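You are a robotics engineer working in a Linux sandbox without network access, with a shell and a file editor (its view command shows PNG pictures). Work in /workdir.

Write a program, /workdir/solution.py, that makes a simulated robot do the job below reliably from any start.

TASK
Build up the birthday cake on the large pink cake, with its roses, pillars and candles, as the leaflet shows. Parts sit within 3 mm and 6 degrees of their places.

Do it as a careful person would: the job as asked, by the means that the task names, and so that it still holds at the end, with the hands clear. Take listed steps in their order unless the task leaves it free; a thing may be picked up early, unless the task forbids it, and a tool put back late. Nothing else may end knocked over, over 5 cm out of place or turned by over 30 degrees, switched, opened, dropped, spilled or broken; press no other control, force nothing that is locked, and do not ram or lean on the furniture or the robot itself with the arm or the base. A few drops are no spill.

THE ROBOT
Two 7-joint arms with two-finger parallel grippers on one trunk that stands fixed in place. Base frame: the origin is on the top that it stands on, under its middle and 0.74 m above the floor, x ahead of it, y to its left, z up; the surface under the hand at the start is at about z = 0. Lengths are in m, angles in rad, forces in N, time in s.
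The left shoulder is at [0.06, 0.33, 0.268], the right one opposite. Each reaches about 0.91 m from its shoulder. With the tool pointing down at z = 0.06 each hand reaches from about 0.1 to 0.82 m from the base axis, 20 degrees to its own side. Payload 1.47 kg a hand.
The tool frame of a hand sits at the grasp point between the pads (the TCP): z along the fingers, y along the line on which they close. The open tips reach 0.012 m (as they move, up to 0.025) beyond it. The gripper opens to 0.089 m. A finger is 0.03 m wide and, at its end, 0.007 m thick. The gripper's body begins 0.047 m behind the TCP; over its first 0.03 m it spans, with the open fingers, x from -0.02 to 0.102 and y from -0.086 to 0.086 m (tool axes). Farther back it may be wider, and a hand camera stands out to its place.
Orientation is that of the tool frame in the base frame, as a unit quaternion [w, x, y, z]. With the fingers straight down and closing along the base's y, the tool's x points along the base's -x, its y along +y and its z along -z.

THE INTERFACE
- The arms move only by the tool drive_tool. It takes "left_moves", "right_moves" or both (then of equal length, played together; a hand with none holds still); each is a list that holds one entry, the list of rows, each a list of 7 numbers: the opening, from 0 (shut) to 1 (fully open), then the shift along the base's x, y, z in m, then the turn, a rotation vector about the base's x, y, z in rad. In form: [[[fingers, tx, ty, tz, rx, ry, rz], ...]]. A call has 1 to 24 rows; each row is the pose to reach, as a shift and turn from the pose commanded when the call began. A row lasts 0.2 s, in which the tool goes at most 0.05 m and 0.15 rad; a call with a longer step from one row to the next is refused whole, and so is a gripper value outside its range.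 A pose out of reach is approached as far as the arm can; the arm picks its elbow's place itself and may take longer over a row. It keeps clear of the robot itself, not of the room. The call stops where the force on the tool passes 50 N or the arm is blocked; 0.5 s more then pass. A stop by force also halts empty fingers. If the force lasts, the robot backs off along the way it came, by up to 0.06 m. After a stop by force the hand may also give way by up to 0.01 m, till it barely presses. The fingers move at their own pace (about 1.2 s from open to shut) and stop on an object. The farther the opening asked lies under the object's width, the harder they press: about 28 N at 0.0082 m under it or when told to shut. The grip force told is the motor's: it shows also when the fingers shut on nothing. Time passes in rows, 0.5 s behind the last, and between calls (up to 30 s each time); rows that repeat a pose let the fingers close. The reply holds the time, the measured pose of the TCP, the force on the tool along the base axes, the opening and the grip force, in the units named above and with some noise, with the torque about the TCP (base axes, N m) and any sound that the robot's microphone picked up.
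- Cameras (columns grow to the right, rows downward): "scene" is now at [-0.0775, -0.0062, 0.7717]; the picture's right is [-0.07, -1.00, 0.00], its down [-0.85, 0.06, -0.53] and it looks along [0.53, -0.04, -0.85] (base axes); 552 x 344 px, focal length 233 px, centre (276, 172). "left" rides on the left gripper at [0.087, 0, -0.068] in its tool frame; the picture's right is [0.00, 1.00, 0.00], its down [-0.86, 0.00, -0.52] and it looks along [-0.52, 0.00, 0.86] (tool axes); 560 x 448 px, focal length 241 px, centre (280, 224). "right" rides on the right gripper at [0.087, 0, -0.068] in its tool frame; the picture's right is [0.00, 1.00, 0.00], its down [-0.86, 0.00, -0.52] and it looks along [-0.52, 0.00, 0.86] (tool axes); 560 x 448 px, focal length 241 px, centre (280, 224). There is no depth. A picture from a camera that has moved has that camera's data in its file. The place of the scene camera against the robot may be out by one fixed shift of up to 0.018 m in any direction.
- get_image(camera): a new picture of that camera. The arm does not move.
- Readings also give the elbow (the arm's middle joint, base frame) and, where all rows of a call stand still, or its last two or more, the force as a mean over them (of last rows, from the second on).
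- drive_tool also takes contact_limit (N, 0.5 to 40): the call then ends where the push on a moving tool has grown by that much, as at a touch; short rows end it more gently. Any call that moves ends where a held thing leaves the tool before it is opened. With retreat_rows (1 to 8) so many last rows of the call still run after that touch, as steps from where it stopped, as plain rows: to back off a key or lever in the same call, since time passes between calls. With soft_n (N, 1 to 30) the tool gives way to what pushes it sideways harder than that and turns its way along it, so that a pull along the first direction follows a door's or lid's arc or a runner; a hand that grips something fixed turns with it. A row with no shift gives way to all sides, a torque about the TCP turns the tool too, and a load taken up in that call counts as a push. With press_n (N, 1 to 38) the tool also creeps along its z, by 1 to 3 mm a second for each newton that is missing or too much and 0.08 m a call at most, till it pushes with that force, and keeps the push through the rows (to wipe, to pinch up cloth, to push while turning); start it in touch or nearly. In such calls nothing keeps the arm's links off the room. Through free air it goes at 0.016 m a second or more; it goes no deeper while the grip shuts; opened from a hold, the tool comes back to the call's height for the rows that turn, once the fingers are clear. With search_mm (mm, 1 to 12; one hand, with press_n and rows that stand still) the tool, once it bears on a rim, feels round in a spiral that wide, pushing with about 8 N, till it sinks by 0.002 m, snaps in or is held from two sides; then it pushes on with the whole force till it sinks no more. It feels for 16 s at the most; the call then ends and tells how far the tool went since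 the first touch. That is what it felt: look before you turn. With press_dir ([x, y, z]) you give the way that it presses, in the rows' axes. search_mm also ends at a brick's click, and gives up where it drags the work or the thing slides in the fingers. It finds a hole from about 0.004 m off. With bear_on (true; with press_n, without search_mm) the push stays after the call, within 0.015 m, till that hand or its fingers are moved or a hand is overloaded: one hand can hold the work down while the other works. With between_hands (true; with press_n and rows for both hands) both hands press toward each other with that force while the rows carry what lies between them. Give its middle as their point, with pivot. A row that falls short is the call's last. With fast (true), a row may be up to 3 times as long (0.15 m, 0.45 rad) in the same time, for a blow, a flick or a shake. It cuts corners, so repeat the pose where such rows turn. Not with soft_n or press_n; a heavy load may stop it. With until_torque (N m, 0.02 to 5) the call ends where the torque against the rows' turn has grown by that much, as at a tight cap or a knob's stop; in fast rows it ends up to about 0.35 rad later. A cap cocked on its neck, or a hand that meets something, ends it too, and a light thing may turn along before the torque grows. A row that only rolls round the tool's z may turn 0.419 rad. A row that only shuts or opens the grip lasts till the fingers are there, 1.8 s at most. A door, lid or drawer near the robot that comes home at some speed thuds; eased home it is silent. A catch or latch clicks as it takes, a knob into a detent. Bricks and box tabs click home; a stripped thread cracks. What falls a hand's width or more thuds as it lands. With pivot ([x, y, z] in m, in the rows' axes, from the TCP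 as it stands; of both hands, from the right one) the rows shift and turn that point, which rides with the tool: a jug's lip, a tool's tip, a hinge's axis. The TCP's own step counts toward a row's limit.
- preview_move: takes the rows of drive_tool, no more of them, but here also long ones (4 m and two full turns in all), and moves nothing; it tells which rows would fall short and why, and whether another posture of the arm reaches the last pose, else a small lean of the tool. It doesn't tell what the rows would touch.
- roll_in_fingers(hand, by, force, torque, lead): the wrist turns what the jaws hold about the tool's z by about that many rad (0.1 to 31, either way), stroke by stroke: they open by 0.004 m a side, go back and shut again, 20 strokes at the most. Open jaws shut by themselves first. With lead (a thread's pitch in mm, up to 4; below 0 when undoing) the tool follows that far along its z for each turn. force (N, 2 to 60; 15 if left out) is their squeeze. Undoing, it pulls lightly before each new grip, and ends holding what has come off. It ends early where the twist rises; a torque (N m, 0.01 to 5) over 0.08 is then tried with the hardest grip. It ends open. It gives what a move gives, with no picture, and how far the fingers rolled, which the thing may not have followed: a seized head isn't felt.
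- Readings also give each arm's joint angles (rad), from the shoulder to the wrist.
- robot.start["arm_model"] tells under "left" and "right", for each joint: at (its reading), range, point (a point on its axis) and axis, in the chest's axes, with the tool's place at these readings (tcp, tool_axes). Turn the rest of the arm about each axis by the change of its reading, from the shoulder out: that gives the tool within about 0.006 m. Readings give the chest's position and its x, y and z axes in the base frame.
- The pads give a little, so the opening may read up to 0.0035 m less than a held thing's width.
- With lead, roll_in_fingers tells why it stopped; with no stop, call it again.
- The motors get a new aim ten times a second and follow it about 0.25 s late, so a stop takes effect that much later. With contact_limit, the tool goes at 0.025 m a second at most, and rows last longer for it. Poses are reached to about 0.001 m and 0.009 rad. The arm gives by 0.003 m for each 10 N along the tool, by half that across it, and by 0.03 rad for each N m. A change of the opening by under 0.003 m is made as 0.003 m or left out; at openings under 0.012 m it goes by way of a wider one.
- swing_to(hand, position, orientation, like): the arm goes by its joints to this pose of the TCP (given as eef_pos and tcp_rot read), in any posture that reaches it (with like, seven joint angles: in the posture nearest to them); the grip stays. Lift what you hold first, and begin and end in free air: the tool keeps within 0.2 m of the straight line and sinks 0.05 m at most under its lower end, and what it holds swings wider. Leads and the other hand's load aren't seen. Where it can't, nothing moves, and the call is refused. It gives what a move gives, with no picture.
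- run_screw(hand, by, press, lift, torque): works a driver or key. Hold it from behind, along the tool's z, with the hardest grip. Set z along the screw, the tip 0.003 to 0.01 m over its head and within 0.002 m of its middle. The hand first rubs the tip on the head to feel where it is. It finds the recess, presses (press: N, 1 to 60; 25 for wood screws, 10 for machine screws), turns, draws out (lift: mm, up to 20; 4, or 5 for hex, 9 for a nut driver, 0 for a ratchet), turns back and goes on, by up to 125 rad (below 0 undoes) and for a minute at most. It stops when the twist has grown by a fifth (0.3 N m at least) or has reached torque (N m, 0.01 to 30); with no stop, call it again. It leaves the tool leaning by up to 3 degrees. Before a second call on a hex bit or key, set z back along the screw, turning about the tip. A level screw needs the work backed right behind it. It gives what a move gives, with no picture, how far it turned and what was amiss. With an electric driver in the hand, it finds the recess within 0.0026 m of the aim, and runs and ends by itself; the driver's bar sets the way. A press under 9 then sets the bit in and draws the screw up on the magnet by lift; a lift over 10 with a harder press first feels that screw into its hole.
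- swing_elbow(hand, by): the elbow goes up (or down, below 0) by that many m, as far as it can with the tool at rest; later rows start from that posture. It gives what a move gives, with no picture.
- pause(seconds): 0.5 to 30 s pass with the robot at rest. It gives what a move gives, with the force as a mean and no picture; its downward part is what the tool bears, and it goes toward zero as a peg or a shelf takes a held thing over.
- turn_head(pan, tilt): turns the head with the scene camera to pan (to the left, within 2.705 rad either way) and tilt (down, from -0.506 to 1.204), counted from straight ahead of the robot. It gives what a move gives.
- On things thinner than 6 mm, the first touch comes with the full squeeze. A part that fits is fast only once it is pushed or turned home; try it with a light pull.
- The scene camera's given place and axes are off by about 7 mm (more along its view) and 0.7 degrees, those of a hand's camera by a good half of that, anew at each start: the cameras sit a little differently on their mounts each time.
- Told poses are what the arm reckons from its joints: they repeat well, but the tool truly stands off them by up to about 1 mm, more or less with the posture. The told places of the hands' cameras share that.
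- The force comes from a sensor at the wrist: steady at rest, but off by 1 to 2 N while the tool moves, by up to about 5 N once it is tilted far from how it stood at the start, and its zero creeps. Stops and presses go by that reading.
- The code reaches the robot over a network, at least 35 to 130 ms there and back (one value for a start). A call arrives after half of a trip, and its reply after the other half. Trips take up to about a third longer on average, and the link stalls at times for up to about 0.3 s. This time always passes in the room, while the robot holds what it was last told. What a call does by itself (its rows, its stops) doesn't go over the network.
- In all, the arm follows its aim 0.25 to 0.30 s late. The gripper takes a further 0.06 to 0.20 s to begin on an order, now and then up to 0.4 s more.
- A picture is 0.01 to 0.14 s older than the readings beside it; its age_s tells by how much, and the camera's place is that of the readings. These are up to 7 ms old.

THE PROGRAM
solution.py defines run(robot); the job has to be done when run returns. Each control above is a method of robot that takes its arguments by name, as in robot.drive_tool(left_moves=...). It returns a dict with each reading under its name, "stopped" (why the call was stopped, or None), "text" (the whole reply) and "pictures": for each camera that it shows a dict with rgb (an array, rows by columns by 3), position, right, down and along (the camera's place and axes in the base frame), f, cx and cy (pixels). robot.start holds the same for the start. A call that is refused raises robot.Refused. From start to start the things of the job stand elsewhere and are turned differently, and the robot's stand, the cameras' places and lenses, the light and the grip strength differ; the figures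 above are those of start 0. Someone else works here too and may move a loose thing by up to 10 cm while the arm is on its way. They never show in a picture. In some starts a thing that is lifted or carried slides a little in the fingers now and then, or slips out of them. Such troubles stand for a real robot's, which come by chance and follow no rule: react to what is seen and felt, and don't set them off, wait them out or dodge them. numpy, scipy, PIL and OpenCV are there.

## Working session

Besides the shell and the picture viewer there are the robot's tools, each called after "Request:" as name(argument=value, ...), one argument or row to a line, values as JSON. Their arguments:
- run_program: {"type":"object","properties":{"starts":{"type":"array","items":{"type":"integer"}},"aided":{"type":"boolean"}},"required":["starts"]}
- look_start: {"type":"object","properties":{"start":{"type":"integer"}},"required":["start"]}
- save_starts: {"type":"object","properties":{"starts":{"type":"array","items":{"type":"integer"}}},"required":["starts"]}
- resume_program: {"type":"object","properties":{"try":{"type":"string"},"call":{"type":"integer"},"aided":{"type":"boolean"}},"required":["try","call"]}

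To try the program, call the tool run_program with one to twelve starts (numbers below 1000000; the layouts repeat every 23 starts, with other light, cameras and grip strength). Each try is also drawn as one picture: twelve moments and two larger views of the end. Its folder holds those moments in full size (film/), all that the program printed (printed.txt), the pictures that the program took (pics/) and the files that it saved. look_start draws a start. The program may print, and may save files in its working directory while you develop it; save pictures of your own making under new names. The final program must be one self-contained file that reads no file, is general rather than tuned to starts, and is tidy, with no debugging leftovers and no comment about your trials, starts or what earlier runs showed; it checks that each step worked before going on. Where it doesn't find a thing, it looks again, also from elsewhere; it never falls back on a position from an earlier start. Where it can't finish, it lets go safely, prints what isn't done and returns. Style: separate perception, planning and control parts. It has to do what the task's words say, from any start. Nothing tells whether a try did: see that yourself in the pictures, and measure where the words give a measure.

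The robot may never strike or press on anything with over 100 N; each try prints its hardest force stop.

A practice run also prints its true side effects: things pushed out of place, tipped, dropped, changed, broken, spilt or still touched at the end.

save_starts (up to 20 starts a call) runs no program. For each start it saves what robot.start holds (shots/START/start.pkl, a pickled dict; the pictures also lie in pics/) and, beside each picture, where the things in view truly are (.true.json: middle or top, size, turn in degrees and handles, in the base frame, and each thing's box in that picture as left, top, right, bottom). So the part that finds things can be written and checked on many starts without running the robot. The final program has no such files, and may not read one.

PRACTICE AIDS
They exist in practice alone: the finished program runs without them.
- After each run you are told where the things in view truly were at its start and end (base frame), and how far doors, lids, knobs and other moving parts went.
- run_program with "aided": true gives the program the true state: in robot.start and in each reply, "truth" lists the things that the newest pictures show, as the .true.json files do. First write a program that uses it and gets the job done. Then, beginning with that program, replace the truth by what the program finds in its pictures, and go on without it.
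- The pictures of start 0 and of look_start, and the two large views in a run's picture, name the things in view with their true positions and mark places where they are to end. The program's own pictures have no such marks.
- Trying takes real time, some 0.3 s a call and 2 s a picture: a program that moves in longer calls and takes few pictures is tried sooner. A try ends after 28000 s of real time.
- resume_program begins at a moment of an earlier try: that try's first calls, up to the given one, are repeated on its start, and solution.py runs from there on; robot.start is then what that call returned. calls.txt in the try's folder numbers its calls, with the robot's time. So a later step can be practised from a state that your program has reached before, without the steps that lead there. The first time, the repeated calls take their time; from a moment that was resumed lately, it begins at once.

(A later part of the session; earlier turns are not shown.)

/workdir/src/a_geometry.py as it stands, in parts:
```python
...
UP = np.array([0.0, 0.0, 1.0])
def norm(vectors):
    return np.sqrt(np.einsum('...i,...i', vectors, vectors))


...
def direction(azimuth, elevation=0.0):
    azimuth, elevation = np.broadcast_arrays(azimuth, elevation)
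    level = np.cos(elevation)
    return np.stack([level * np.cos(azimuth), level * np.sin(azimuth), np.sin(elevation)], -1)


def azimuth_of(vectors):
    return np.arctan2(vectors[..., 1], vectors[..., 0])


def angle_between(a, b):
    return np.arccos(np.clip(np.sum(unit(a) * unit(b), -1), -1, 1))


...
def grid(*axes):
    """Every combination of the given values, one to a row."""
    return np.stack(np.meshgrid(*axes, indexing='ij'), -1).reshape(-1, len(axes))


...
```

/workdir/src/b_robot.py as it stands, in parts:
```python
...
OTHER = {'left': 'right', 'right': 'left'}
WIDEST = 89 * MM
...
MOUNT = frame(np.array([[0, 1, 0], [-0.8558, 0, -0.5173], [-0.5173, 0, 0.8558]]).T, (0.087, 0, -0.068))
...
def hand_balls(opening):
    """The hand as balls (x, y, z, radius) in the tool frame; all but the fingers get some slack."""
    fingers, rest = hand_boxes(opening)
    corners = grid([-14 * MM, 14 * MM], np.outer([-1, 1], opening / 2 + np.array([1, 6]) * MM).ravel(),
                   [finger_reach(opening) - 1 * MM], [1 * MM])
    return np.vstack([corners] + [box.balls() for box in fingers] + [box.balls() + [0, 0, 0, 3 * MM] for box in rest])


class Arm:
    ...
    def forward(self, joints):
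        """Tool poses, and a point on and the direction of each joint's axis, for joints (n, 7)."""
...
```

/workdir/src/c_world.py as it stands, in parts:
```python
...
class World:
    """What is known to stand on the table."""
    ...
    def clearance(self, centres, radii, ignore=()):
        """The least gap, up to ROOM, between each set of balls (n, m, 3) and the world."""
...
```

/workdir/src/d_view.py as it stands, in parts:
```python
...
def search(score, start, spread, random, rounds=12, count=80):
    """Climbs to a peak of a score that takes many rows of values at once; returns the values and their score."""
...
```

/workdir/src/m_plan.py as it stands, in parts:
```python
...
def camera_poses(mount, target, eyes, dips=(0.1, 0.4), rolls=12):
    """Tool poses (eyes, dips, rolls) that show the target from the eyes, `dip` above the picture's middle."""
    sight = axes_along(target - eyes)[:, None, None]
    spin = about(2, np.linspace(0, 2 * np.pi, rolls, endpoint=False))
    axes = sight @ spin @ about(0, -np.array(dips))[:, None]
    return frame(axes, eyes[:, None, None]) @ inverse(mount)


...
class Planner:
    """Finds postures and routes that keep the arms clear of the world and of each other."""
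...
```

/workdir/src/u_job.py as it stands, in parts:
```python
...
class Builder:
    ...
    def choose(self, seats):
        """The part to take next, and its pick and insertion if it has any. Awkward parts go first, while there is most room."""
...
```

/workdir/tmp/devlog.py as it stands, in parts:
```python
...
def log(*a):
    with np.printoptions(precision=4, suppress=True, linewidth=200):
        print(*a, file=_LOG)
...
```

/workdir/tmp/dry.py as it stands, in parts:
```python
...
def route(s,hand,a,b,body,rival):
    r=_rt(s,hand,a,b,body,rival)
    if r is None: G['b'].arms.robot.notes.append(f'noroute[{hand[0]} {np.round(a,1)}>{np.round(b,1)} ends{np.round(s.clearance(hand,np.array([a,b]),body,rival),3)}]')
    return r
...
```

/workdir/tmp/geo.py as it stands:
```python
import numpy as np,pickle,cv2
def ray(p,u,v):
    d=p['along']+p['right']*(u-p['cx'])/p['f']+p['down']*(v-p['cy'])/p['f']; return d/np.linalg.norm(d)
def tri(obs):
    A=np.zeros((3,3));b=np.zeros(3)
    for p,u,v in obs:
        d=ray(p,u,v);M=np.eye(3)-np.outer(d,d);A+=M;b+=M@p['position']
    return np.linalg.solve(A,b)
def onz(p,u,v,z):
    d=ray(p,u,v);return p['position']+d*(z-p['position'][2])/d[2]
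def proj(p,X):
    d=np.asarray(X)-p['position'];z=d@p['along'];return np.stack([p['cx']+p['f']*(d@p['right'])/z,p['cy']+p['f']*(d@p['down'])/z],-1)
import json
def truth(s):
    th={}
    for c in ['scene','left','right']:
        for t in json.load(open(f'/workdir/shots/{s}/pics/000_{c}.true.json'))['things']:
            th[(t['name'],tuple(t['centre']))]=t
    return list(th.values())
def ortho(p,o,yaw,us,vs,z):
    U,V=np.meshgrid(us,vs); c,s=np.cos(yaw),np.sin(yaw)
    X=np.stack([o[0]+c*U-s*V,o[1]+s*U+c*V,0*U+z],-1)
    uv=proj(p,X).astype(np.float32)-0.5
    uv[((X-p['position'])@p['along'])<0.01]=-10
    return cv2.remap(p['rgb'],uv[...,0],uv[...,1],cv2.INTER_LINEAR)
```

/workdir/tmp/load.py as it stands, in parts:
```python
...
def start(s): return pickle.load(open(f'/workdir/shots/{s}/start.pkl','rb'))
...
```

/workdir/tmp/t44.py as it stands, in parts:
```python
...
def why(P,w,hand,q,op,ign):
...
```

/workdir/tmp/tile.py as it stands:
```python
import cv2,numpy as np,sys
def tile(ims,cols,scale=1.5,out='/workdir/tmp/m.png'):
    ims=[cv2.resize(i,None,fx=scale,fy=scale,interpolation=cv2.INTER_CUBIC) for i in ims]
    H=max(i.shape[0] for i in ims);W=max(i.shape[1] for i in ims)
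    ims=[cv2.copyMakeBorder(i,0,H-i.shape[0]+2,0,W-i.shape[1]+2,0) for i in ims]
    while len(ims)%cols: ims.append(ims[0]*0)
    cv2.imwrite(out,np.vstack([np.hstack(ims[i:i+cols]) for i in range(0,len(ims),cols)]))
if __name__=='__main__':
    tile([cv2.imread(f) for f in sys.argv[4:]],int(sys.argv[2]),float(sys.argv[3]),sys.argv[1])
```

Request:
run_program(
  starts=[2,5,9,13,18,19,8,14],
  aided=true,
)

```text
start 2: the program ran to its end; ended at 119 s after 88 calls; force stops 0; side effects: none; picture: runs/019_start2/film.png
truly, at the start (base frame, m): large pink cake middle [0.462, 0.155, 0.049], turned 0.0 degrees; spiked cake pillar middle [0.672, -0.207, 0.013], turned 110.0 degrees; spiked cake pillar middle [0.375, -0.003, 0.021], turned 103.0 degrees; spiked cake pillar middle [0.424, -0.15, 0.021], turned 175.0 degrees; spiked cake pillar middle [0.323, -0.065, 0.011], turned -179.0 degrees; red sugar rose middle [0.528, -0.149, 0.029], turned 17.0 degrees; yellow sugar rose middle [0.611, -0.272, 0.029], turned -80.0 degrees; red sugar rose middle [0.583, -0.167, 0.025], turned -175.0 degrees; yellow sugar rose middle [0.48, -0.148, 0.029], turned -40.0 degrees; red sugar rose middle [0.619, -0.008, 0.029], turned -45.0 degrees; yellow sugar rose middle [0.494, -0.201, 0.029], turned 118.0 degrees; separator plate middle [0.51, -0.041, 0.03], turned 88.0 degrees; small white cake middle [0.468, 0.441, 0.066], turned 88.0 degrees; gold candle holder middle [0.653, 0.299, 0.027], turned 177.0 degrees; blue twist candle middle [0.64, 0.359, 0.039], turned 88.0 degrees; gold candle holder middle [0.627, 0.252, 0.027], turned -130.0 degrees
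truly, at the end (base frame, m): large pink cake middle [0.462, 0.155, 0.049], turned 0.0 degrees; spiked cake pillar middle [0.672, -0.207, 0.013], turned 110.0 degrees; spiked cake pillar middle [0.375, -0.003, 0.021], turned 103.0 degrees; spiked cake pillar middle [0.424, -0.15, 0.021], turned 175.0 degrees; spiked cake pillar middle [0.323, -0.065, 0.011], turned -179.0 degrees; red sugar rose middle [0.528, -0.149, 0.029], turned 17.0 degrees; yellow sugar rose middle [0.611, -0.272, 0.029], turned -80.0 degrees; red sugar rose middle [0.583, -0.167, 0.025], turned -175.0 degrees; yellow sugar rose middle [0.48, -0.148, 0.029], turned -40.0 degrees; red sugar rose middle [0.619, -0.008, 0.029], turned -45.0 degrees; yellow sugar rose middle [0.494, -0.201, 0.029], turned 118.0 degrees; separator plate middle [0.51, -0.041, 0.03], turned 88.0 degrees; small white cake middle [0.468, 0.441, 0.066], turned 88.0 degrees; gold candle holder middle [0.653, 0.299, 0.027], turned 177.0 degrees; blue twist candle middle [0.64, 0.359, 0.039], turned 88.0 degrees; gold candle holder middle [0.627, 0.252, 0.027], turned -130.0 degrees
^^^^^^^
  File "solution.py", line 2038, in look_down
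    return self.arms.picture(self.arms.go_to_any(options))
                             ~~~~~~~~~~~~~~~~~~~^^^^^^^^^
  File "solution.py", line 1935, in go_to_any
    raise NoWay('no free way for an arm')
<run_path>.NoWay: no free way for an arm

['all parts']

start 5: the program ran to its end; ended at 179 s after 105 calls; force stops 0; side effects: none; picture: runs/019_start5/film.png
truly, at the start (base frame, m): large pink cake middle [0.466, -0.041, 0.049], turned 135.0 degrees; spiked cake pillar middle [0.653, -0.27, 0.022], turned -107.0 degrees; spiked cake pillar middle [0.692, -0.072, 0.021], turned 37.0 degrees; spiked cake pillar middle [0.596, -0.256, 0.022], turned -54.0 degrees; spiked cake pillar middle [0.475, -0.296, 0.011], turned -147.0 degrees; red sugar rose middle [0.726, -0.339, 0.029], turned 93.0 degrees; yellow sugar rose middle [0.787, -0.143, 0.019], turned 7.0 degrees; red sugar rose middle [0.676, -0.14, 0.021], turned 82.0 degrees; yellow sugar rose middle [0.655, -0.43, 0.029], turned 159.0 degrees; red sugar rose middle [0.691, -0.375, 0.029], turned 88.0 degrees; yellow sugar rose middle [0.738, -0.288, 0.029], turned -49.0 degrees; separator plate middle [0.6, -0.176, 0.03], turned 135.0 degrees; small white cake middle [0.218, 0.122, 0.066], turned 135.0 degrees; gold candle holder middle [0.4, 0.155, 0.027], turned 156.0 degrees; blue twist candle middle [0.395, 0.192, 0.039], turned 135.0 degrees; gold candle holder middle [0.269, -0.035, 0.027], turned 51.0 degrees
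truly, at the end (base frame, m): large pink cake middle [0.466, -0.041, 0.049], turned 135.0 degrees; spiked cake pillar middle [0.653, -0.27, 0.022], turned -107.0 degrees; spiked cake pillar middle [0.692, -0.072, 0.021], turned 37.0 degrees; spiked cake pillar middle [0.596, -0.256, 0.022], turned -54.0 degrees; spiked cake pillar middle [0.475, -0.296, 0.011], turned -147.0 degrees; red sugar rose middle [0.726, -0.339, 0.029], turned 93.0 degrees; yellow sugar rose middle [0.787, -0.143, 0.019], turned 7.0 degrees; red sugar rose middle [0.676, -0.14, 0.021], turned 82.0 degrees; yellow sugar rose middle [0.655, -0.43, 0.029], turned 159.0 degrees; red sugar rose middle [0.691, -0.375, 0.029], turned 88.0 degrees; yellow sugar rose middle [0.738, -0.288, 0.029], turned -49.0 degrees; separator plate middle [0.6, -0.176, 0.03], turned 135.0 degrees; small white cake middle [0.218, 0.122, 0.066], turned 135.0 degrees; gold candle holder middle [0.4, 0.155, 0.027], turned 156.0 degrees; blue twist candle middle [0.395, 0.192, 0.039], turned 135.0 degrees; gold candle holder middle [0.269, -0.035, 0.027], turned 51.0 degrees
^^^^^^^
  File "solution.py", line 2038, in look_down
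    return self.arms.picture(self.arms.go_to_any(options))
                             ~~~~~~~~~~~~~~~~~~~^^^^^^^^^
  File "solution.py", line 1935, in go_to_any
    raise NoWay('no free way for an arm')
<run_path>.NoWay: no free way for an arm

['all parts']

start 9: the program ran to its end; ended at 134 s after 98 calls; force stops 0; side effects: none; picture: runs/019_start9/film.png
truly, at the start (base frame, m): large pink cake middle [0.463, -0.032, 0.049], turned 135.0 degrees; spiked cake pillar middle [0.64, -0.078, 0.022], turned 151.0 degrees; spiked cake pillar middle [0.567, -0.204, 0.022], turned -58.0 degrees; spiked cake pillar middle [0.711, -0.161, 0.021], turned -133.0 degrees; spiked cake pillar middle [0.751, -0.207, 0.021], turned 54.0 degrees; red sugar rose middle [0.856, -0.215, 0.029], turned 148.0 degrees; yellow sugar rose middle [0.568, 0.09, 0.019], turned -74.0 degrees; red sugar rose middle [0.627, -0.239, 0.029], turned 180.0 degrees; yellow sugar rose middle [0.764, -0.261, 0.031], turned 135.0 degrees; red sugar rose middle [0.815, -0.256, 0.029], turned -105.0 degrees; yellow sugar rose middle [0.394, -0.172, 0.029], turned -69.0 degrees; separator plate middle [0.727, -0.377, 0.025], turned -74.0 degrees; small white cake middle [0.216, 0.131, 0.066], turned 135.0 degrees; gold candle holder middle [0.315, 0.077, 0.027], turned 45.0 degrees; blue twist candle middle [0.392, 0.202, 0.039], turned 135.0 degrees; gold candle holder middle [0.301, 0.003, 0.027], turned -74.0 degrees
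truly, at the end (base frame, m): large pink cake middle [0.463, -0.032, 0.049], turned 135.0 degrees; spiked cake pillar middle [0.64, -0.078, 0.022], turned 151.0 degrees; spiked cake pillar middle [0.567, -0.204, 0.022], turned -58.0 degrees; spiked cake pillar middle [0.711, -0.161, 0.021], turned -133.0 degrees; spiked cake pillar middle [0.751, -0.207, 0.021], turned 54.0 degrees; yellow sugar rose middle [0.568, 0.09, 0.019], turned -74.0 degrees; red sugar rose middle [0.627, -0.239, 0.029], turned 180.0 degrees; yellow sugar rose middle [0.764, -0.261, 0.031], turned 135.0 degrees; red sugar rose middle [0.815, -0.256, 0.029], turned -105.0 degrees; yellow sugar rose middle [0.394, -0.172, 0.029], turned -69.0 degrees; separator plate middle [0.727, -0.377, 0.025], turned -74.0 degrees; small white cake middle [0.216, 0.131, 0.066], turned 135.0 degrees; gold candle holder middle [0.315, 0.077, 0.027], turned 45.0 degrees; blue twist candle middle [0.392, 0.202, 0.039], turned 135.0 degrees; gold candle holder middle [0.301, 0.003, 0.027], turned -74.0 degrees; blue twist candle middle [0.357, 0.237, 0.039], turned 135.0 degrees
^^^^^^^
  File "solution.py", line 2038, in look_down
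    return self.arms.picture(self.arms.go_to_any(options))
                             ~~~~~~~~~~~~~~~~~~~^^^^^^^^^
  File "solution.py", line 1935, in go_to_any
    raise NoWay('no free way for an arm')
<run_path>.NoWay: no free way for an arm

['all parts']

start 13: the program ran to its end; ended at 1307 s after 869 calls; force stops 0; side effects: none; picture: runs/019_start13/film.png
truly, at the start (base frame, m): large pink cake middle [0.428, -0.055, 0.049], turned 132.0 degrees; spiked cake pillar middle [0.579, -0.449, 0.019], turned -86.0 degrees; spiked cake pillar middle [0.643, -0.336, 0.022], turned -144.0 degrees; spiked cake pillar middle [0.586, -0.015, 0.019], turned -60.0 degrees; spiked cake pillar middle [0.599, -0.289, 0.022], turned 143.0 degrees; red sugar rose middle [0.664, -0.121, 0.029], turned 116.0 degrees; yellow sugar rose middle [0.672, -0.368, 0.029], turned 41.0 degrees; red sugar rose middle [0.772, -0.293, 0.029], turned 100.0 degrees; yellow sugar rose middle [0.447, -0.411, 0.014], turned -26.0 degrees; red sugar rose middle [0.641, -0.426, 0.029], turned 138.0 degrees; yellow sugar rose middle [0.802, -0.239, 0.016], turned 138.0 degrees; separator plate middle [0.556, -0.195, 0.03], turned 132.0 degrees; small white cake middle [0.188, 0.119, 0.066], turned 132.0 degrees; gold candle holder middle [0.581, -0.103, 0.027], turned 37.0 degrees; blue twist candle middle [0.368, 0.181, 0.039], turned 132.0 degrees; gold candle holder middle [0.327, 0.074, 0.027], turned 116.0 degrees
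truly, at the end (base frame, m): large pink cake middle [0.428, -0.055, 0.049], turned 132.0 degrees; spiked cake pillar middle [0.425, -0.095, 0.101], turned -145.0 degrees; spiked cake pillar middle [0.429, -0.015, 0.101], turned -37.0 degrees; spiked cake pillar middle [0.467, -0.057, 0.101], turned 155.0 degrees; red sugar rose middle [0.501, -0.039, 0.086], turned -154.0 degrees; yellow sugar rose middle [0.355, -0.071, 0.086], turned 106.0 degrees; red sugar rose middle [0.405, -0.126, 0.086], turned -127.0 degrees; yellow sugar rose middle [0.478, -0.11, 0.086], turned 65.0 degrees; red sugar rose middle [0.377, 0.001, 0.086], turned -39.0 degrees; yellow sugar rose middle [0.45, 0.016, 0.086], turned 79.0 degrees; small white cake middle [0.427, -0.055, 0.17], turned 132.0 degrees; gold candle holder middle [0.457, -0.057, 0.196], turned 177.0 degrees; blue twist candle middle [0.457, -0.057, 0.229], turned 44.0 degrees; gold candle holder middle [0.428, -0.025, 0.196], turned -109.0 degrees; blue twist candle middle [0.425, -0.085, 0.229], turned -120.0 degrees; gold candle holder middle [0.425, -0.085, 0.196], turned 49.0 degrees
[]

start 18: the program ran to its end; ended at 1778 s after 1160 calls; force stops 0; side effects: none; picture: runs/019_start18/film.png
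truly, at the start (base frame, m): large pink cake middle [0.5, 0.041, 0.049], turned 43.0 degrees; spiked cake pillar middle [0.707, -0.363, 0.021], turned -169.0 degrees; spiked cake pillar middle [0.575, -0.339, 0.021], turned -120.0 degrees; spiked cake pillar middle [0.729, -0.079, 0.019], turned 90.0 degrees; spiked cake pillar middle [0.691, -0.021, 0.014], turned -41.0 degrees; red sugar rose middle [0.744, -0.322, 0.029], turned -92.0 degrees; yellow sugar rose middle [0.643, -0.059, 0.029], turned -146.0 degrees; red sugar rose middle [0.689, -0.119, 0.029], turned 105.0 degrees; yellow sugar rose middle [0.632, -0.438, 0.01], turned 136.0 degrees; red sugar rose middle [0.458, -0.235, 0.029], turned 170.0 degrees; yellow sugar rose middle [0.852, -0.227, 0.029], turned 133.0 degrees; separator plate middle [0.598, -0.166, 0.03], turned 135.0 degrees; small white cake middle [0.216, 0.131, 0.066], turned 135.0 degrees; gold candle holder middle [0.391, 0.313, 0.017], turned 57.0 degrees; blue twist candle middle [0.392, 0.202, 0.039], turned 135.0 degrees; gold candle holder middle [0.244, -0.015, 0.027], turned 42.0 degrees
truly, at the end (base frame, m): large pink cake middle [0.5, 0.04, 0.049], turned 43.0 degrees; spiked cake pillar middle [0.54, 0.039, 0.101], turned -175.0 degrees; spiked cake pillar middle [0.367, 0.058, 0.021], turned 14.0 degrees; spiked cake pillar middle [0.498, 0.0, 0.101], turned 96.0 degrees; spiked cake pillar middle [0.501, 0.08, 0.101], turned 154.0 degrees; red sugar rose middle [0.428, 0.063, 0.086], turned 18.0 degrees; yellow sugar rose middle [0.445, -0.011, 0.086], turned 130.0 degrees; red sugar rose middle [0.555, 0.092, 0.086], turned -128.0 degrees; yellow sugar rose middle [0.571, 0.018, 0.086], turned 150.0 degrees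; red sugar rose middle [0.516, -0.032, 0.086], turned -60.0 degrees; yellow sugar rose middle [0.483, 0.113, 0.086], turned -125.0 degrees; small white cake middle [0.5, 0.041, 0.169], turned 131.0 degrees; gold candle holder middle [0.53, 0.038, 0.196], turned 77.0 degrees; blue twist candle middle [0.498, 0.01, 0.228], turned 93.0 degrees; gold candle holder middle [0.471, 0.042, 0.195], turned 95.0 degrees; blue twist candle middle [0.503, 0.071, 0.228], turned 122.0 degrees
[]

start 19: the program ran to its end; ended at 979 s after 689 calls; force stops 0; side effects: none; picture: runs/019_start19/film.png
truly, at the start (base frame, m): large pink cake middle [0.497, 0.161, 0.049], turned 88.0 degrees; spiked cake pillar middle [0.469, -0.227, 0.022], turned 110.0 degrees; spiked cake pillar middle [0.408, -0.285, 0.011], turned 104.0 degrees; spiked cake pillar middle [0.43, -0.153, 0.021], turned -63.0 degrees; spiked cake pillar middle [0.493, -0.157, 0.021], turned -170.0 degrees; red sugar rose middle [0.286, -0.171, 0.011], turned 93.0 degrees; yellow sugar rose middle [0.513, -0.207, 0.028], turned -137.0 degrees; red sugar rose middle [0.656, 0.156, 0.019], turned -120.0 degrees; yellow sugar rose middle [0.613, -0.073, 0.029], turned 174.0 degrees; red sugar rose middle [0.403, 0.002, 0.029], turned 113.0 degrees; yellow sugar rose middle [0.622, -0.181, 0.029], turned -63.0 degrees; separator plate middle [0.491, -0.029, 0.03], turned 88.0 degrees; small white cake middle [0.448, 0.452, 0.066], turned 88.0 degrees; gold candle holder middle [0.459, 0.339, 0.027], turned -143.0 degrees; blue twist candle middle [0.62, 0.371, 0.039], turned 88.0 degrees; gold candle holder middle [0.664, 0.423, 0.017], turned 51.0 degrees
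truly, at the end (base frame, m): large pink cake middle [0.497, 0.16, 0.049], turned 88.0 degrees; spiked cake pillar middle [0.525, 0.131, 0.101], turned -179.0 degrees; spiked cake pillar middle [0.467, 0.133, 0.101], turned -20.0 degrees; spiked cake pillar middle [0.526, 0.188, 0.101], turned 2.0 degrees; spiked cake pillar middle [0.47, 0.189, 0.101], turned 5.0 degrees; red sugar rose middle [0.561, 0.121, 0.086], turned -98.0 degrees; yellow sugar rose middle [0.494, 0.086, 0.086], turned -65.0 degrees; red sugar rose middle [0.431, 0.125, 0.086], turned -128.0 degrees; yellow sugar rose middle [0.434, 0.2, 0.086], turned 165.0 degrees; red sugar rose middle [0.5, 0.236, 0.086], turned 151.0 degrees; yellow sugar rose middle [0.563, 0.196, 0.086], turned -27.0 degrees; separator plate middle [0.282, 0.267, 0.02], turned -141.0 degrees; small white cake middle [0.448, 0.452, 0.066], turned 88.0 degrees; gold candle holder middle [0.459, 0.339, 0.027], turned -143.0 degrees; blue twist candle middle [0.62, 0.371, 0.039], turned 88.0 degrees; gold candle holder middle [0.664, 0.423, 0.017], turned 51.0 degrees
", line 2641, in insert
    put = self.align(seat, put, trust)
  File "solution.py", line 2617, in align
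    pose = self.measure_hold(seat, put, trust)
  File "solution.py", line 2604, in measure_hold
    raise Setback("the plate's feet do not show")
<run_path>.Setback: the plate's feet do not show

['plate', 'small cake', 'holder', 'holder', 'holder', 'holder', 'candle', 'candle', 'candle', 'candle']

start 8: the program ran to its end; ended at 148 s after 99 calls; force stops 0; side effects: none; picture: runs/019_start8/film.png
truly, at the start (base frame, m): large pink cake middle [0.463, -0.032, 0.049], turned 135.0 degrees; spiked cake pillar middle [0.611, -0.394, 0.019], turned -96.0 degrees; spiked cake pillar middle [0.695, -0.33, 0.021], turned 139.0 degrees; spiked cake pillar middle [0.76, -0.457, 0.011], turned 132.0 degrees; spiked cake pillar middle [0.49, -0.204, 0.021], turned -112.0 degrees; red sugar rose middle [0.865, -0.23, 0.019], turned 158.0 degrees; yellow sugar rose middle [0.651, -0.302, 0.029], turned -22.0 degrees; red sugar rose middle [0.73, -0.188, 0.024], turned -74.0 degrees; yellow sugar rose middle [0.701, -0.05, 0.019], turned 97.0 degrees; red sugar rose middle [0.703, -0.266, 0.029], turned -13.0 degrees; yellow sugar rose middle [0.662, -0.227, 0.029], turned 166.0 degrees; separator plate middle [0.598, -0.166, 0.03], turned 135.0 degrees; small white cake middle [0.216, 0.131, 0.066], turned 135.0 degrees; gold candle holder middle [0.337, 0.089, 0.027], turned -152.0 degrees; blue twist candle middle [0.392, 0.202, 0.039], turned 135.0 degrees; gold candle holder middle [0.486, 0.156, 0.027], turned 160.0 degrees
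truly, at the end (base frame, m): large pink cake middle [0.463, -0.032, 0.049], turned 135.0 degrees; spiked cake pillar middle [0.611, -0.394, 0.019], turned -96.0 degrees; spiked cake pillar middle [0.695, -0.33, 0.021], turned 139.0 degrees; spiked cake pillar middle [0.76, -0.457, 0.011], turned 132.0 degrees; spiked cake pillar middle [0.49, -0.204, 0.021], turned -112.0 degrees; red sugar rose middle [0.865, -0.23, 0.019], turned 158.0 degrees; yellow sugar rose middle [0.651, -0.302, 0.029], turned -22.0 degrees; red sugar rose middle [0.73, -0.188, 0.024], turned -74.0 degrees; yellow sugar rose middle [0.701, -0.05, 0.019], turned 97.0 degrees; red sugar rose middle [0.703, -0.266, 0.029], turned -13.0 degrees; yellow sugar rose middle [0.662, -0.227, 0.029], turned 166.0 degrees; separator plate middle [0.598, -0.166, 0.03], turned 135.0 degrees; small white cake middle [0.216, 0.131, 0.066], turned 135.0 degrees; gold candle holder middle [0.337, 0.089, 0.027], turned -152.0 degrees; blue twist candle middle [0.392, 0.202, 0.039], turned 135.0 degrees; gold candle holder middle [0.486, 0.156, 0.027], turned 160.0 degrees
^^^^^^^
  File "solution.py", line 2038, in look_down
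    return self.arms.picture(self.arms.go_to_any(options))
                             ~~~~~~~~~~~~~~~~~~~^^^^^^^^^
  File "solution.py", line 1935, in go_to_any
    raise NoWay('no free way for an arm')
<run_path>.NoWay: no free way for an arm

['all parts']

start 14: the program ran to its end; ended at 1205 s after 850 calls; force stops 0; side effects: none; picture: runs/019_start14/film.png
truly, at the start (base frame, m): large pink cake middle [0.455, -0.001, 0.049], turned 49.0 degrees; spiked cake pillar middle [0.531, -0.358, 0.011], turned -155.0 degrees; spiked cake pillar middle [0.708, -0.265, 0.021], turned -161.0 degrees; spiked cake pillar middle [0.678, -0.075, 0.021], turned 83.0 degrees; spiked cake pillar middle [0.747, -0.346, 0.019], turned 29.0 degrees; red sugar rose middle [0.844, -0.208, 0.029], turned -79.0 degrees; yellow sugar rose middle [0.633, -0.045, 0.029], turned -34.0 degrees; red sugar rose middle [0.652, -0.414, 0.029], turned 13.0 degrees; yellow sugar rose middle [0.784, -0.245, 0.025], turned -33.0 degrees; red sugar rose middle [0.616, -0.302, 0.029], turned -62.0 degrees; yellow sugar rose middle [0.396, -0.173, 0.029], turned 168.0 degrees; separator plate middle [0.595, -0.167, 0.03], turned 135.0 degrees; small white cake middle [0.213, 0.13, 0.066], turned 135.0 degrees; gold candle holder middle [0.431, 0.214, 0.017], turned 179.0 degrees; blue twist candle middle [0.39, 0.201, 0.039], turned 135.0 degrees; blue twist candle middle [0.354, 0.236, 0.039], turned 135.0 degrees
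truly, at the end (base frame, m): large pink cake middle [0.455, -0.001, 0.049], turned 49.0 degrees; spiked cake pillar middle [0.415, -0.004, 0.101], turned -2.0 degrees; spiked cake pillar middle [0.452, 0.039, 0.101], turned 87.0 degrees; spiked cake pillar middle [0.458, -0.041, 0.101], turned -138.0 degrees; spiked cake pillar middle [0.495, 0.002, 0.101], turned 146.0 degrees; red sugar rose middle [0.504, 0.056, 0.086], turned -25.0 degrees; yellow sugar rose middle [0.407, -0.058, 0.086], turned -136.0 degrees; red sugar rose middle [0.481, -0.071, 0.086], turned 18.0 degrees; yellow sugar rose middle [0.53, -0.014, 0.086], turned -5.0 degrees; red sugar rose middle [0.382, 0.013, 0.086], turned 34.0 degrees; yellow sugar rose middle [0.431, 0.07, 0.086], turned -83.0 degrees; small white cake middle [0.455, -0.001, 0.17], turned 141.0 degrees; gold candle holder middle [0.424, -0.004, 0.196], turned 122.0 degrees; blue twist candle middle [0.424, -0.005, 0.229], turned 102.0 degrees; gold candle holder middle [0.458, -0.031, 0.196], turned 47.0 degrees; blue twist candle middle [0.451, 0.028, 0.229], turned 133.0 degrees
[]
```

```bash
cd /workdir; python3 tmp/sum.py 019; for s in 13 14 18 19; do grep -E '^== STATE' runs/019_start$s/log.txt | tail -1; done; grep -E '^\*' runs/019_start2/log.txt | head; grep -E '^\* (leaflet|calib|mat)' runs/019_start1[3489]/log.txt | cut -c1-140
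```

```text
2: END@87 UNDONE@88
5: END@102 UNDONE@105
8: END@96 UNDONE@99
9: END@97 UNDONE@98
13: y y [Lost a red rose is missing]@138 r r r y R lay@299 refused@333 p p p p R MOVED(separator)@487 MOVED(separator)@517 PLATE MOVED(small)@564 SMALL@567 h h h h R c held(31.4,1/0,0.41)@776 c c held(58.5,1/0,0.43)@845 c R R DONE@868
14: y touch3@118 touch3@122 r r y y r R p p lay@353 refused@387 p refused@426 p R MOVED(separator)@470 MOVED(separator)@500 PLATE MOVED(small)@547 SMALL@551 h h held(37.1,1/0,0.66)@646 h h R c held(231.7,1/0,0.39)@757 c c c R R DONE@848
18: lay@64 touch3@78 y r r touch3@217 touch3@221 touch3@225 touch3@235 touch3@239 touch3@243 touch3@247 touch3@251 y [Setback the fingers missed a yellow rose]@281 [Lost a yellow rose is missing]@287 lay@304 y r R lay@402 refused@441 refused@442 p p p lay@537 drag@537 touch3@541 touch14@542 lay@549 drag@549 touch3@553 touch14@554 held(21.8,1/178,0.36)@579 held(21.9,0/177,0.34)@586 p R MOVED(separator)@625 touch3@656 touch3@660 held(1.3,4/6,0.36)@675 MOVED(separator)@686 tamp@687 PLATE MOVED(small)@741 SMALL@745 lay@751 [Lost a holder is missing]@756 lay@771+ lay@792+ lay@813 [Lost a holder is missing]@818 lay@834 touch3@850 held(1.9,1/2,0.37)@879 h held(38.5,0/0,0.53)@913 h h h R held(222.2,2/0,0.32)@1024 c held(1.9,1/0,0.30)@1060 c c held(34.3,1/0,0.31)@1132 c R R DONE@1158
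19: refused@73 r r y refused@180 refused@180 held(3.6,0/19,0.40)@190 touch3@193 touch3@197 touch3@201 held(0.5,22/19,0.49)@208 held(0.7,5/7,0.48)@218 y r y R p refused@365 p touch3@414 touch3@418 touch3@422 touch3@432 touch3@436 touch3@440 touch3@444 p p R MOVED(separator)@518 held(4.2,1/1,0.32)@537 MOVED(separator)@540 held(4.3,0/0,0.32)@548 [Setback the plate's feet do not show]@548 held(4.4,0/0,0.30)@560+ held(4.9,0/1,0.24)@570+ touch3@576 MOVED(separator)@582 MOVED(cake)@585 MOVED(separator)@600 [Setback the plate's feet do not show]@600++ MOVED(separator)@621 MOVED(separator)@639+ [NoWay no free way for an arm]@640 [Setback the plate's feet do not show]@646 MOVED(separator)@658 MOVED(separator)@676 END@676 UNDONE@685
== STATE 866 end t=1303.7 rt=2068
== STATE 846 end t=1199.7 rt=1925
== STATE 1156 end t=1773.6 rt=2707
== STATE 676 end t=963.6 rt=1449
* mat 0.43
* NOTE UNDONE
runs/019_start13/log.txt:* mat 0.51
runs/019_start13/log.txt:* calib 1.0 at [ 0.428 -0.054  0.048] err [-0.2  0.5 -0.6] tilt 0/0
runs/019_start13/log.txt:* leaflet [ 0.4345 -0.5275  0.1325] [0.6978 0.5566 0.4509] 0.36 []
runs/019_start13/log.txt:* leaflet [ 0.4366 -0.5258  0.1325] [0.7057 0.5465 0.4509] 0.42 []
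runs/019_start14/log.txt:* mat 0.46
runs/019_start14/log.txt:* calib 1.0 at [ 0.456 -0.001  0.048] err [ 0.6 -0.1 -0.5] tilt 0/0
runs/019_start14/log.txt:* leaflet [ 0.4351 -0.4944  0.1325] [0.738  0.5021 0.4509] 0.37 []
runs/019_start14/log.txt:* leaflet [ 0.4347 -0.4935  0.1325] [0.7376 0.5026 0.4509] 0.43 []
runs/019_start18/log.txt:* mat 0.59
runs/019_start18/log.txt:* calib 1.0 at [0.499 0.041 0.049] err [-0.7 -0.1 -0.5] tilt 0/0
runs/019_start18/log.txt:* leaflet [ 0.5085 -0.4438  0.1325] [0.5915 0.6684 0.4509] 0.39 []
runs/019_start18/log.txt:* leaflet [ 0.5074 -0.4431  0.1325] [0.5925 0.6676 0.4509] 0.44 []
runs/019_start19/log.txt:* mat 0.6
runs/019_start19/log.txt:* calib 1.0 at [0.497 0.16  0.048] err [ 0.3 -0.8 -0.6] tilt 0/0
runs/019_start19/log.txt:* leaflet [ 0.1993 -0.0345  0.1325] [ 0.892  -0.0332  0.4509] 0.45 []
runs/019_start19/log.txt:* leaflet [ 0.1995 -0.0344  0.1325] [ 0.8919 -0.0339  0.4509] 0.44 [([0.172, -0.032, 0.133], 88.0)]
```

```bash
cd /workdir; for s in 2 5 8 9; do echo == $s; grep -E '^\*|Trace' runs/019_start$s/log.txt | head -3; grep -c get_image runs/019_start$s/log.txt;  grep -E 'swing_to' runs/019_start$s/log.txt | tail -5 | sed -E 's/rt=[0-9]+ //; s/err=.*dq/dq/; s/F=.*q=/q=/' | cut -c1-150; done; cat src/f_cakes.py | sed -n 1,108p
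```

```text
== 2
* mat 0.43
Traceback (most recent call last):
* NOTE UNDONE
10
   #84 swing_to cpu=0.5 t=114.4  right dq=0.04 p=[0.4742, -0.155, 0.4199] q=[0.44, -0.05, -0.04, 1.54, -0.0, 1.65, 1.0]
   #85 swing_to cpu=0.3 t=115.6  right dq=0.04 p=[0.4743, -0.1549, 0.4201] q=[0.44, -0.05, -0.04, 1.54, -0.0, 1.65, 1.0]
   #86 swing_to cpu=0.4 t=116.8  right dq=0.04 p=[0.4742, -0.1549, 0.4201] q=[0.44, -0.05, -0.04, 1.54, -0.0, 1.65, 1.0]
   #87 swing_to cpu=0.4 t=118.0  right dq=0.04 p=[0.4742, -0.1549, 0.4201] q=[0.44, -0.05, -0.04, 1.54, -0.0, 1.65, 1.0]
   #88 swing_to cpu=0.2 t=118.9  right dq=0.04 p=[0.4742, -0.1549, 0.4201] q=[0.44, -0.05, -0.04, 1.54, -0.0, 1.65, 1.0]
== 5
* mat 0.59
Traceback (most recent call last):
* NOTE UNDONE
13
   #101 swing_to cpu=1.2 t=169.2  left dq=0.09 p=[0.4738, 0.1546, 0.42] q=[0.49, -0.05, -0.09, 1.54, -0.0, 1.65, 1.0]
   #102 swing_to cpu=0.9 t=171.1  left dq=0.19 p=[0.5011, 0.241, 0.4199] q=[0.39, -0.05, -0.18, 1.54, -0.01, 1.65, 1.01]
   #103 swing_to cpu=0.7 t=173.6  left dq=0.07 p=[0.4745, 0.1555, 0.4194] q=[0.48, -0.05, -0.08, 1.54, -0.0, 1.65, 1.0]
   #104 swing_to cpu=0.0 t=175.9  right dq=0.13 p=[0.2376, -0.7391, 0.3395] q=[-1.22, 0.11, -0.03, 1.57, 0.16, 1.72, 1.85]
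   #105 swing_to cpu=0.0 t=178.4  right dq=0.02 p=[0.2235, -0.749, 0.4198] q=[-1.18, -0.05, -0.02, 1.54, 0.0, 1.65, 1.0]
== 8
* mat 0.51
Traceback (most recent call last):
* NOTE UNDONE
13
   #95 swing_to cpu=0.7 t=141.4  left dq=0.11 p=[0.4741, 0.1549, 0.4199] q=[0.52, -0.05, -0.11, 1.54, -0.0, 1.65, 1.0]
   #96 swing_to cpu=0.5 t=142.9  left dq=0.11 p=[0.4741, 0.1549, 0.4199] q=[0.52, -0.05, -0.11, 1.54, -0.0, 1.65, 1.0]
   #97 swing_to cpu=0.1 t=143.9  left dq=0.11 p=[0.4741, 0.1549, 0.4199] q=[0.52, -0.05, -0.11, 1.54, -0.0, 1.65, 1.0]
   #98 swing_to cpu=0.1 t=146.2  right dq=0.04 p=[0.2652, -0.7251, 0.4418] q=[-1.25, -0.38, 0.09, 1.94, 0.15, 1.2, 1.82]
   #99 swing_to cpu=0.0 t=148.1  right dq=0.02 p=[0.224, -0.7491, 0.3303] q=[-1.18, -0.1, -0.02, 1.86, 0.0, 1.38, 1.0]
== 9
* mat 0.5
Traceback (most recent call last):
* NOTE UNDONE
13
   #94 swing_to cpu=0.3 t=128.9  left dq=0.11 p=[0.474, 0.1547, 0.4199] q=[0.51, -0.04, -0.11, 1.54, -0.0, 1.65, 1.0]
   #95 swing_to cpu=0.3 t=130.2  left dq=0.11 p=[0.474, 0.1547, 0.42] q=[0.51, -0.04, -0.11, 1.54, -0.0, 1.65, 1.0]
   #96 swing_to cpu=0.4 t=131.5  left dq=0.11 p=[0.474, 0.1547, 0.4199] q=[0.51, -0.04, -0.11, 1.54, -0.0, 1.65, 1.0]
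   #97 swing_to cpu=0.4 t=133.1  left dq=0.21 p=[0.5006, 0.2411, 0.42] q=[0.41, -0.05, -0.2, 1.55, -0.01, 1.64, 1.0]
   #98 swing_to cpu=0.2 t=134.3  left dq=0.10 p=[0.4741, 0.1548, 0.4205] q=[0.5, -0.05, -0.09, 1.54, -0.0, 1.65, 1.0]
# ======================================================================================
# Perception: the cakes, their holes, and where the cameras sit on the hands
# ======================================================================================

def circle(count):
    return direction(np.linspace(0, 2 * np.pi, count, endpoint=False))


def find_pink_disc(views, area):
    """The middle of the large cake's top to within a centimetre, or None; `area` is the mat's pose."""
    step = 5 * MM
    along, across = np.arange(-0.55, 0.55, step), np.arange(-0.3, 0.3, step)
    cells = transform(area, grid(along, across, [BIG_CAKE.length])).reshape(len(along), -1, 3)
    pink = pooled(views, [likeness('pink', view.tints) for view in views], cells)
    disc = cv2.getStructuringElement(cv2.MORPH_ELLIPSE, (int(2 * BIG_CAKE.radii[0] / step),) * 2)
    score = cv2.filter2D(pink, -1, disc / disc.sum(), borderType=cv2.BORDER_CONSTANT)
    return cells.reshape(-1, 3)[score.argmax()] if score.max() > 0.3 else None


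def dark_spots(view, pose, half):
    """A map, a millimetre to the cell, of small dark spots in the plane of a cake's top."""
    across = np.arange(-half, half + 1) * MM
    cells = transform(pose, grid(across, across, [0])).reshape(len(across), -1, 3)
    green = sample(view.rgb[..., 1].astype(np.float32), view.project(cells))
    spot = cv2.GaussianBlur(green, (0, 0), 1.8)
    around = cv2.morphologyEx(spot, cv2.MORPH_CLOSE, cv2.getStructuringElement(cv2.MORPH_ELLIPSE, (17, 17)))
    seen = cv2.erode(view.sees(cells).astype(np.uint8), np.ones((7, 7)))
    return cv2.GaussianBlur(np.minimum(1 - spot / (around + 1), 0.5) * seen, (0, 0), 1.2)


def match_holes(views, shape, pose, span, turns):
    """The pose within `span` and the turns at which the shape's holes best lie on dark spots, and the fit."""
    reach, radius = int(span / MM), int(norm(shape.holes).max() / MM) + 3
    half, size = reach + radius, 2 * reach + 1
    spots = np.mean([dark_spots(view, pose, half) for view in views], 0)
    best = (-1.0, pose)
    for turn in turns:
        corners = np.round(shape.holes[:, :2] @ about(2, turn)[:2, :2].T / MM).astype(int) + radius
        score = np.mean([spots[i:i + size, j:j + size] for i, j in corners], 0)
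        if score.max() > best[0]:
            shift = (np.array(np.unravel_index(score.argmax(), score.shape)) - reach) * MM
            best = (score.max(), pose @ frame(about(2, turn), (*shift, 0)))
    return best[1], best[0]


def spot_holes(view, shape, pose, span=2.5 * MM):
    """Where each hole's rim truly shows near its expected place (n, 3), and whether it shows clearly."""
    shifts = grid(*[np.linspace(-span, span, 21)] * 2, [0])
    rim = circle(24)
    green = view.rgb[..., 1].astype(np.float32)
    places, clear = [], []
    for hole, bore in zip(shape.holes, shape.bores):
        width = max(0.6 * MM, 0.7 * norm(view.eye - pose[:3, 3]) / view.focal)
        rings = transform(pose, hole + shifts[:, None] + np.array([bore - width, bore + width])[:, None, None, None] * rim)
        inner, outer = sample(green, view.project(rings))
        score = np.sqrt(np.clip(1 - inner / (outer + 1), 0, 0.6)).mean(1)
        weight = np.maximum(score - 0.85 * score.max(), 0) + 1e-9
        shift = weight @ shifts / weight.sum()
        places.append(transform(pose, (hole + shift)[None])[0])
        seen = view.sees(rings[1, score.argmax()]).mean()
        clear.append(score.max() > 0.38 and seen > 0.85 and np.abs(shift).max() < 0.85 * span)
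    return np.array(places), np.array(clear)


def first_hole_is_red(views, pose):
    """Whether the red rings lie round the large cake's even holes, and the yellow ones round the odd."""
    rings = transform(pose, BIG_CAKE.holes[:6, None] + 7.3 * MM * circle(20))
    blue = pooled(views, [view.tints[..., 2] for view in views], rings).mean(1)
    return blue[::2].sum() > blue[1::2].sum()


def nudge(values):
    """A small motion from a shift and a rotation vector."""
    return frame(rotation(values[3:]), values[:3])


def calibrate(views, top):
    """Finds the large cake's pose and both cameras' mounts together, from the holes seen in the views.

    Returns the pose, the mounts and the share of the sightings that agree with them.
    """
    start, fit = max((match_holes([view], BIG_CAKE, upright(top), 25 * MM, np.radians(np.arange(0, 180, 1.5)))
                      for view in views), key=lambda found: found[1])
    sightings = []
    for view in views:
        pose, fit = match_holes([view], BIG_CAKE, start, 25 * MM, np.radians(np.arange(-3, 3.1, 0.75)))
        places, clear = spot_holes(view, BIG_CAKE, pose)
        if clear.sum() >= 5:
            sightings.append((view, BIG_CAKE.holes[clear], view.rays(view.project(places[clear])) @ view.pose[:3, :3]))

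    def unpack(values):
        mounts = {hand: MOUNT @ nudge(values[6 * i:6 * i + 6]) for i, hand in enumerate(HANDS)}
        return start @ frame(about(2, values[15]), values[12:15]), mounts

    def errors(values):
        pose, mounts = unpack(values)
        found = [values[:12] / np.tile([3 * MM] * 3 + [0.012] * 3, 2), values[14:15] / (0.3 * MM)]
        for view, holes, rays in sightings:
            local = transform(inverse(view.tool @ mounts[view.hand]) @ pose, holes)
            found.append((local - rays * norm(local)[:, None]).ravel() / (0.7 * MM))
        return np.concatenate(found)

    fitted = optimize.least_squares(errors, np.zeros(16), loss='soft_l1', x_scale=1e-3)
    agreeing = norm(fitted.fun[13:].reshape(-1, 3)) < 2.5
    counts = [sum(view.hand == hand for view, _, _ in sightings) for hand in HANDS]
    return *unpack(fitted.x), agreeing.mean() if min(counts) >= 3 else 0.0
```

```bash
cd /workdir; cat > tmp/t49.py <<'EOF'
exec(open('/workdir/tmp/load.py').read())
import re
exec(open('/workdir/tmp/t44.py').read().split('exec(')[1].split('\n',1)[1].split("if __name__")[0])
for s,top in ((2,(.462,.155,.087)),(5,(.466,-.041,.087)),(8,(.463,-.032,.087)),(9,(.463,-.032,.087))):
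    L=[l for l in open(f'runs/019_start{s}/log.txt')]; last=max(i for i,l in enumerate(L) if 'get_image' in l); q={}
    for l in L[:last]:
        m=re.search(r'swing_to.* (left|right) err.*q=(\[.*?\])',l)
        if m: q[m.group(1)]=np.array(eval(m.group(2)))
    w=World(); P=Planner(start(s),w); hand='left' if s==2 else 'right'; o=OTHER[hand]; body=hand_balls(WIDEST)
    print(s,hand,q[hand],P.arms[hand].forward(q[hand][None])[0][0,:3,3],'clear',P.clearance(hand,q[hand][None],body),why(P,w,hand,q[hand],WIDEST,[]))
    target=np.array(top); side=-1
    azimuth = azimuth_of(target - P.arms[hand].shoulder) + 1.7 * side
    offsets = grid(*[np.arange(-2, 3) * 0.02] * 2, [0, 0.04, 0.1, 0.16])
    eyes = target + direction(azimuth) * (0.12 if side else 0.03) + UP * 0.25 + offsets
    poses = camera_poses(MOUNT, target, eyes)
    costs = 8 * norm(offsets)[:, None, None] + 2 * angle_between(poses[..., :3, 0], direction(azimuth))
    for c,h,p,j in P.choose(hand, poses.reshape(-1, 4, 4), costs.ravel(), q[hand], body)[:3]:
        print('  ',round(c,1),p[:3,3],np.round(j,1),P.clearance(hand,j[None],body),P.route(hand,q[hand],j,body,None) is not None,np.round(P.clearance(hand,np.linspace(q[hand],j,8),body)*1000))
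EOF
OMP_NUM_THREADS=1 python3 tmp/t49.py; grep -E 'swing_to' runs/019_start5/log.txt | tail -48 | head -12 | sed -E 's/rt=[0-9]+ //; s/err=.*dq/dq/; s/F=.*q=/q=/' | cut -c1-150
```

```text
   #42 swing_to cpu=0.8 t=72.1  left dq=0.00 p=[0.3102, 0.3298, 0.3302] q=[-0.0, -0.79, 0.0, 2.4, 0.0, 1.54, 1.0]
   #43 swing_to cpu=0.9 t=73.8  left dq=0.00 p=[0.3102, 0.3298, 0.3302] q=[-0.0, -0.79, 0.0, 2.4, 0.0, 1.54, 1.0]
   #44 swing_to cpu=1.1 t=75.8  left dq=0.00 p=[0.3102, 0.3298, 0.3302] q=[-0.0, -0.79, 0.0, 2.4, 0.0, 1.54, 1.0]
   #45 swing_to cpu=0.7 t=77.3  left dq=0.00 p=[0.3102, 0.3298, 0.3302] q=[-0.0, -0.79, 0.0, 2.4, 0.0, 1.54, 1.0]
   #46 swing_to cpu=0.7 t=78.9  left dq=0.00 p=[0.3102, 0.3298, 0.3302] q=[-0.0, -0.79, 0.0, 2.4, 0.0, 1.54, 1.0]
   #47 swing_to cpu=0.5 t=82.2  left dq=0.02 p=[0.4511, -0.2092, 0.3055] q=[0.93, 0.33, 0.02, 1.54, -0.03, 0.84, 0.04]
   #50 swing_to cpu=0.2 t=85.1  left dq=0.01 p=[0.4747, 0.1564, 0.3305] q=[0.41, -0.11, -0.01, 1.87, 0.0, 1.37, -0.0]
   #51 swing_to cpu=1.3 t=88.0  left dq=0.01 p=[0.4745, 0.1548, 0.3302] q=[0.41, -0.1, -0.01, 1.86, -0.0, 1.38, -0.0]
   #52 swing_to cpu=0.5 t=89.4  left dq=0.01 p=[0.4745, 0.1548, 0.3302] q=[0.41, -0.1, -0.01, 1.86, -0.0, 1.38, -0.0]
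   #53 swing_to cpu=0.6 t=90.9  left dq=0.01 p=[0.4745, 0.1548, 0.3302] q=[0.41, -0.1, -0.01, 1.86, -0.0, 1.38, -0.0]
   #54 swing_to cpu=0.6 t=92.3  left dq=0.01 p=[0.4745, 0.1548, 0.3302] q=[0.41, -0.1, -0.01, 1.86, -0.0, 1.38, -0.0]
   #55 swing_to cpu=0.7 t=93.9  left dq=0.01 p=[0.4745, 0.1548, 0.3302] q=[0.41, -0.1, -0.01, 1.86, -0.0, 1.38, -0.0]Traceback (most recent call last):
  File "/workdir/tmp/t49.py", line 10, in <module>
    print(s,hand,q[hand],P.arms[hand].forward(q[hand][None])[0][0,:3,3],'clear',P.clearance(hand,q[hand][None],body),why(P,w,hand,q[hand],WIDEST,[]))
                 ~^^^^^^
KeyError: 'left'
```

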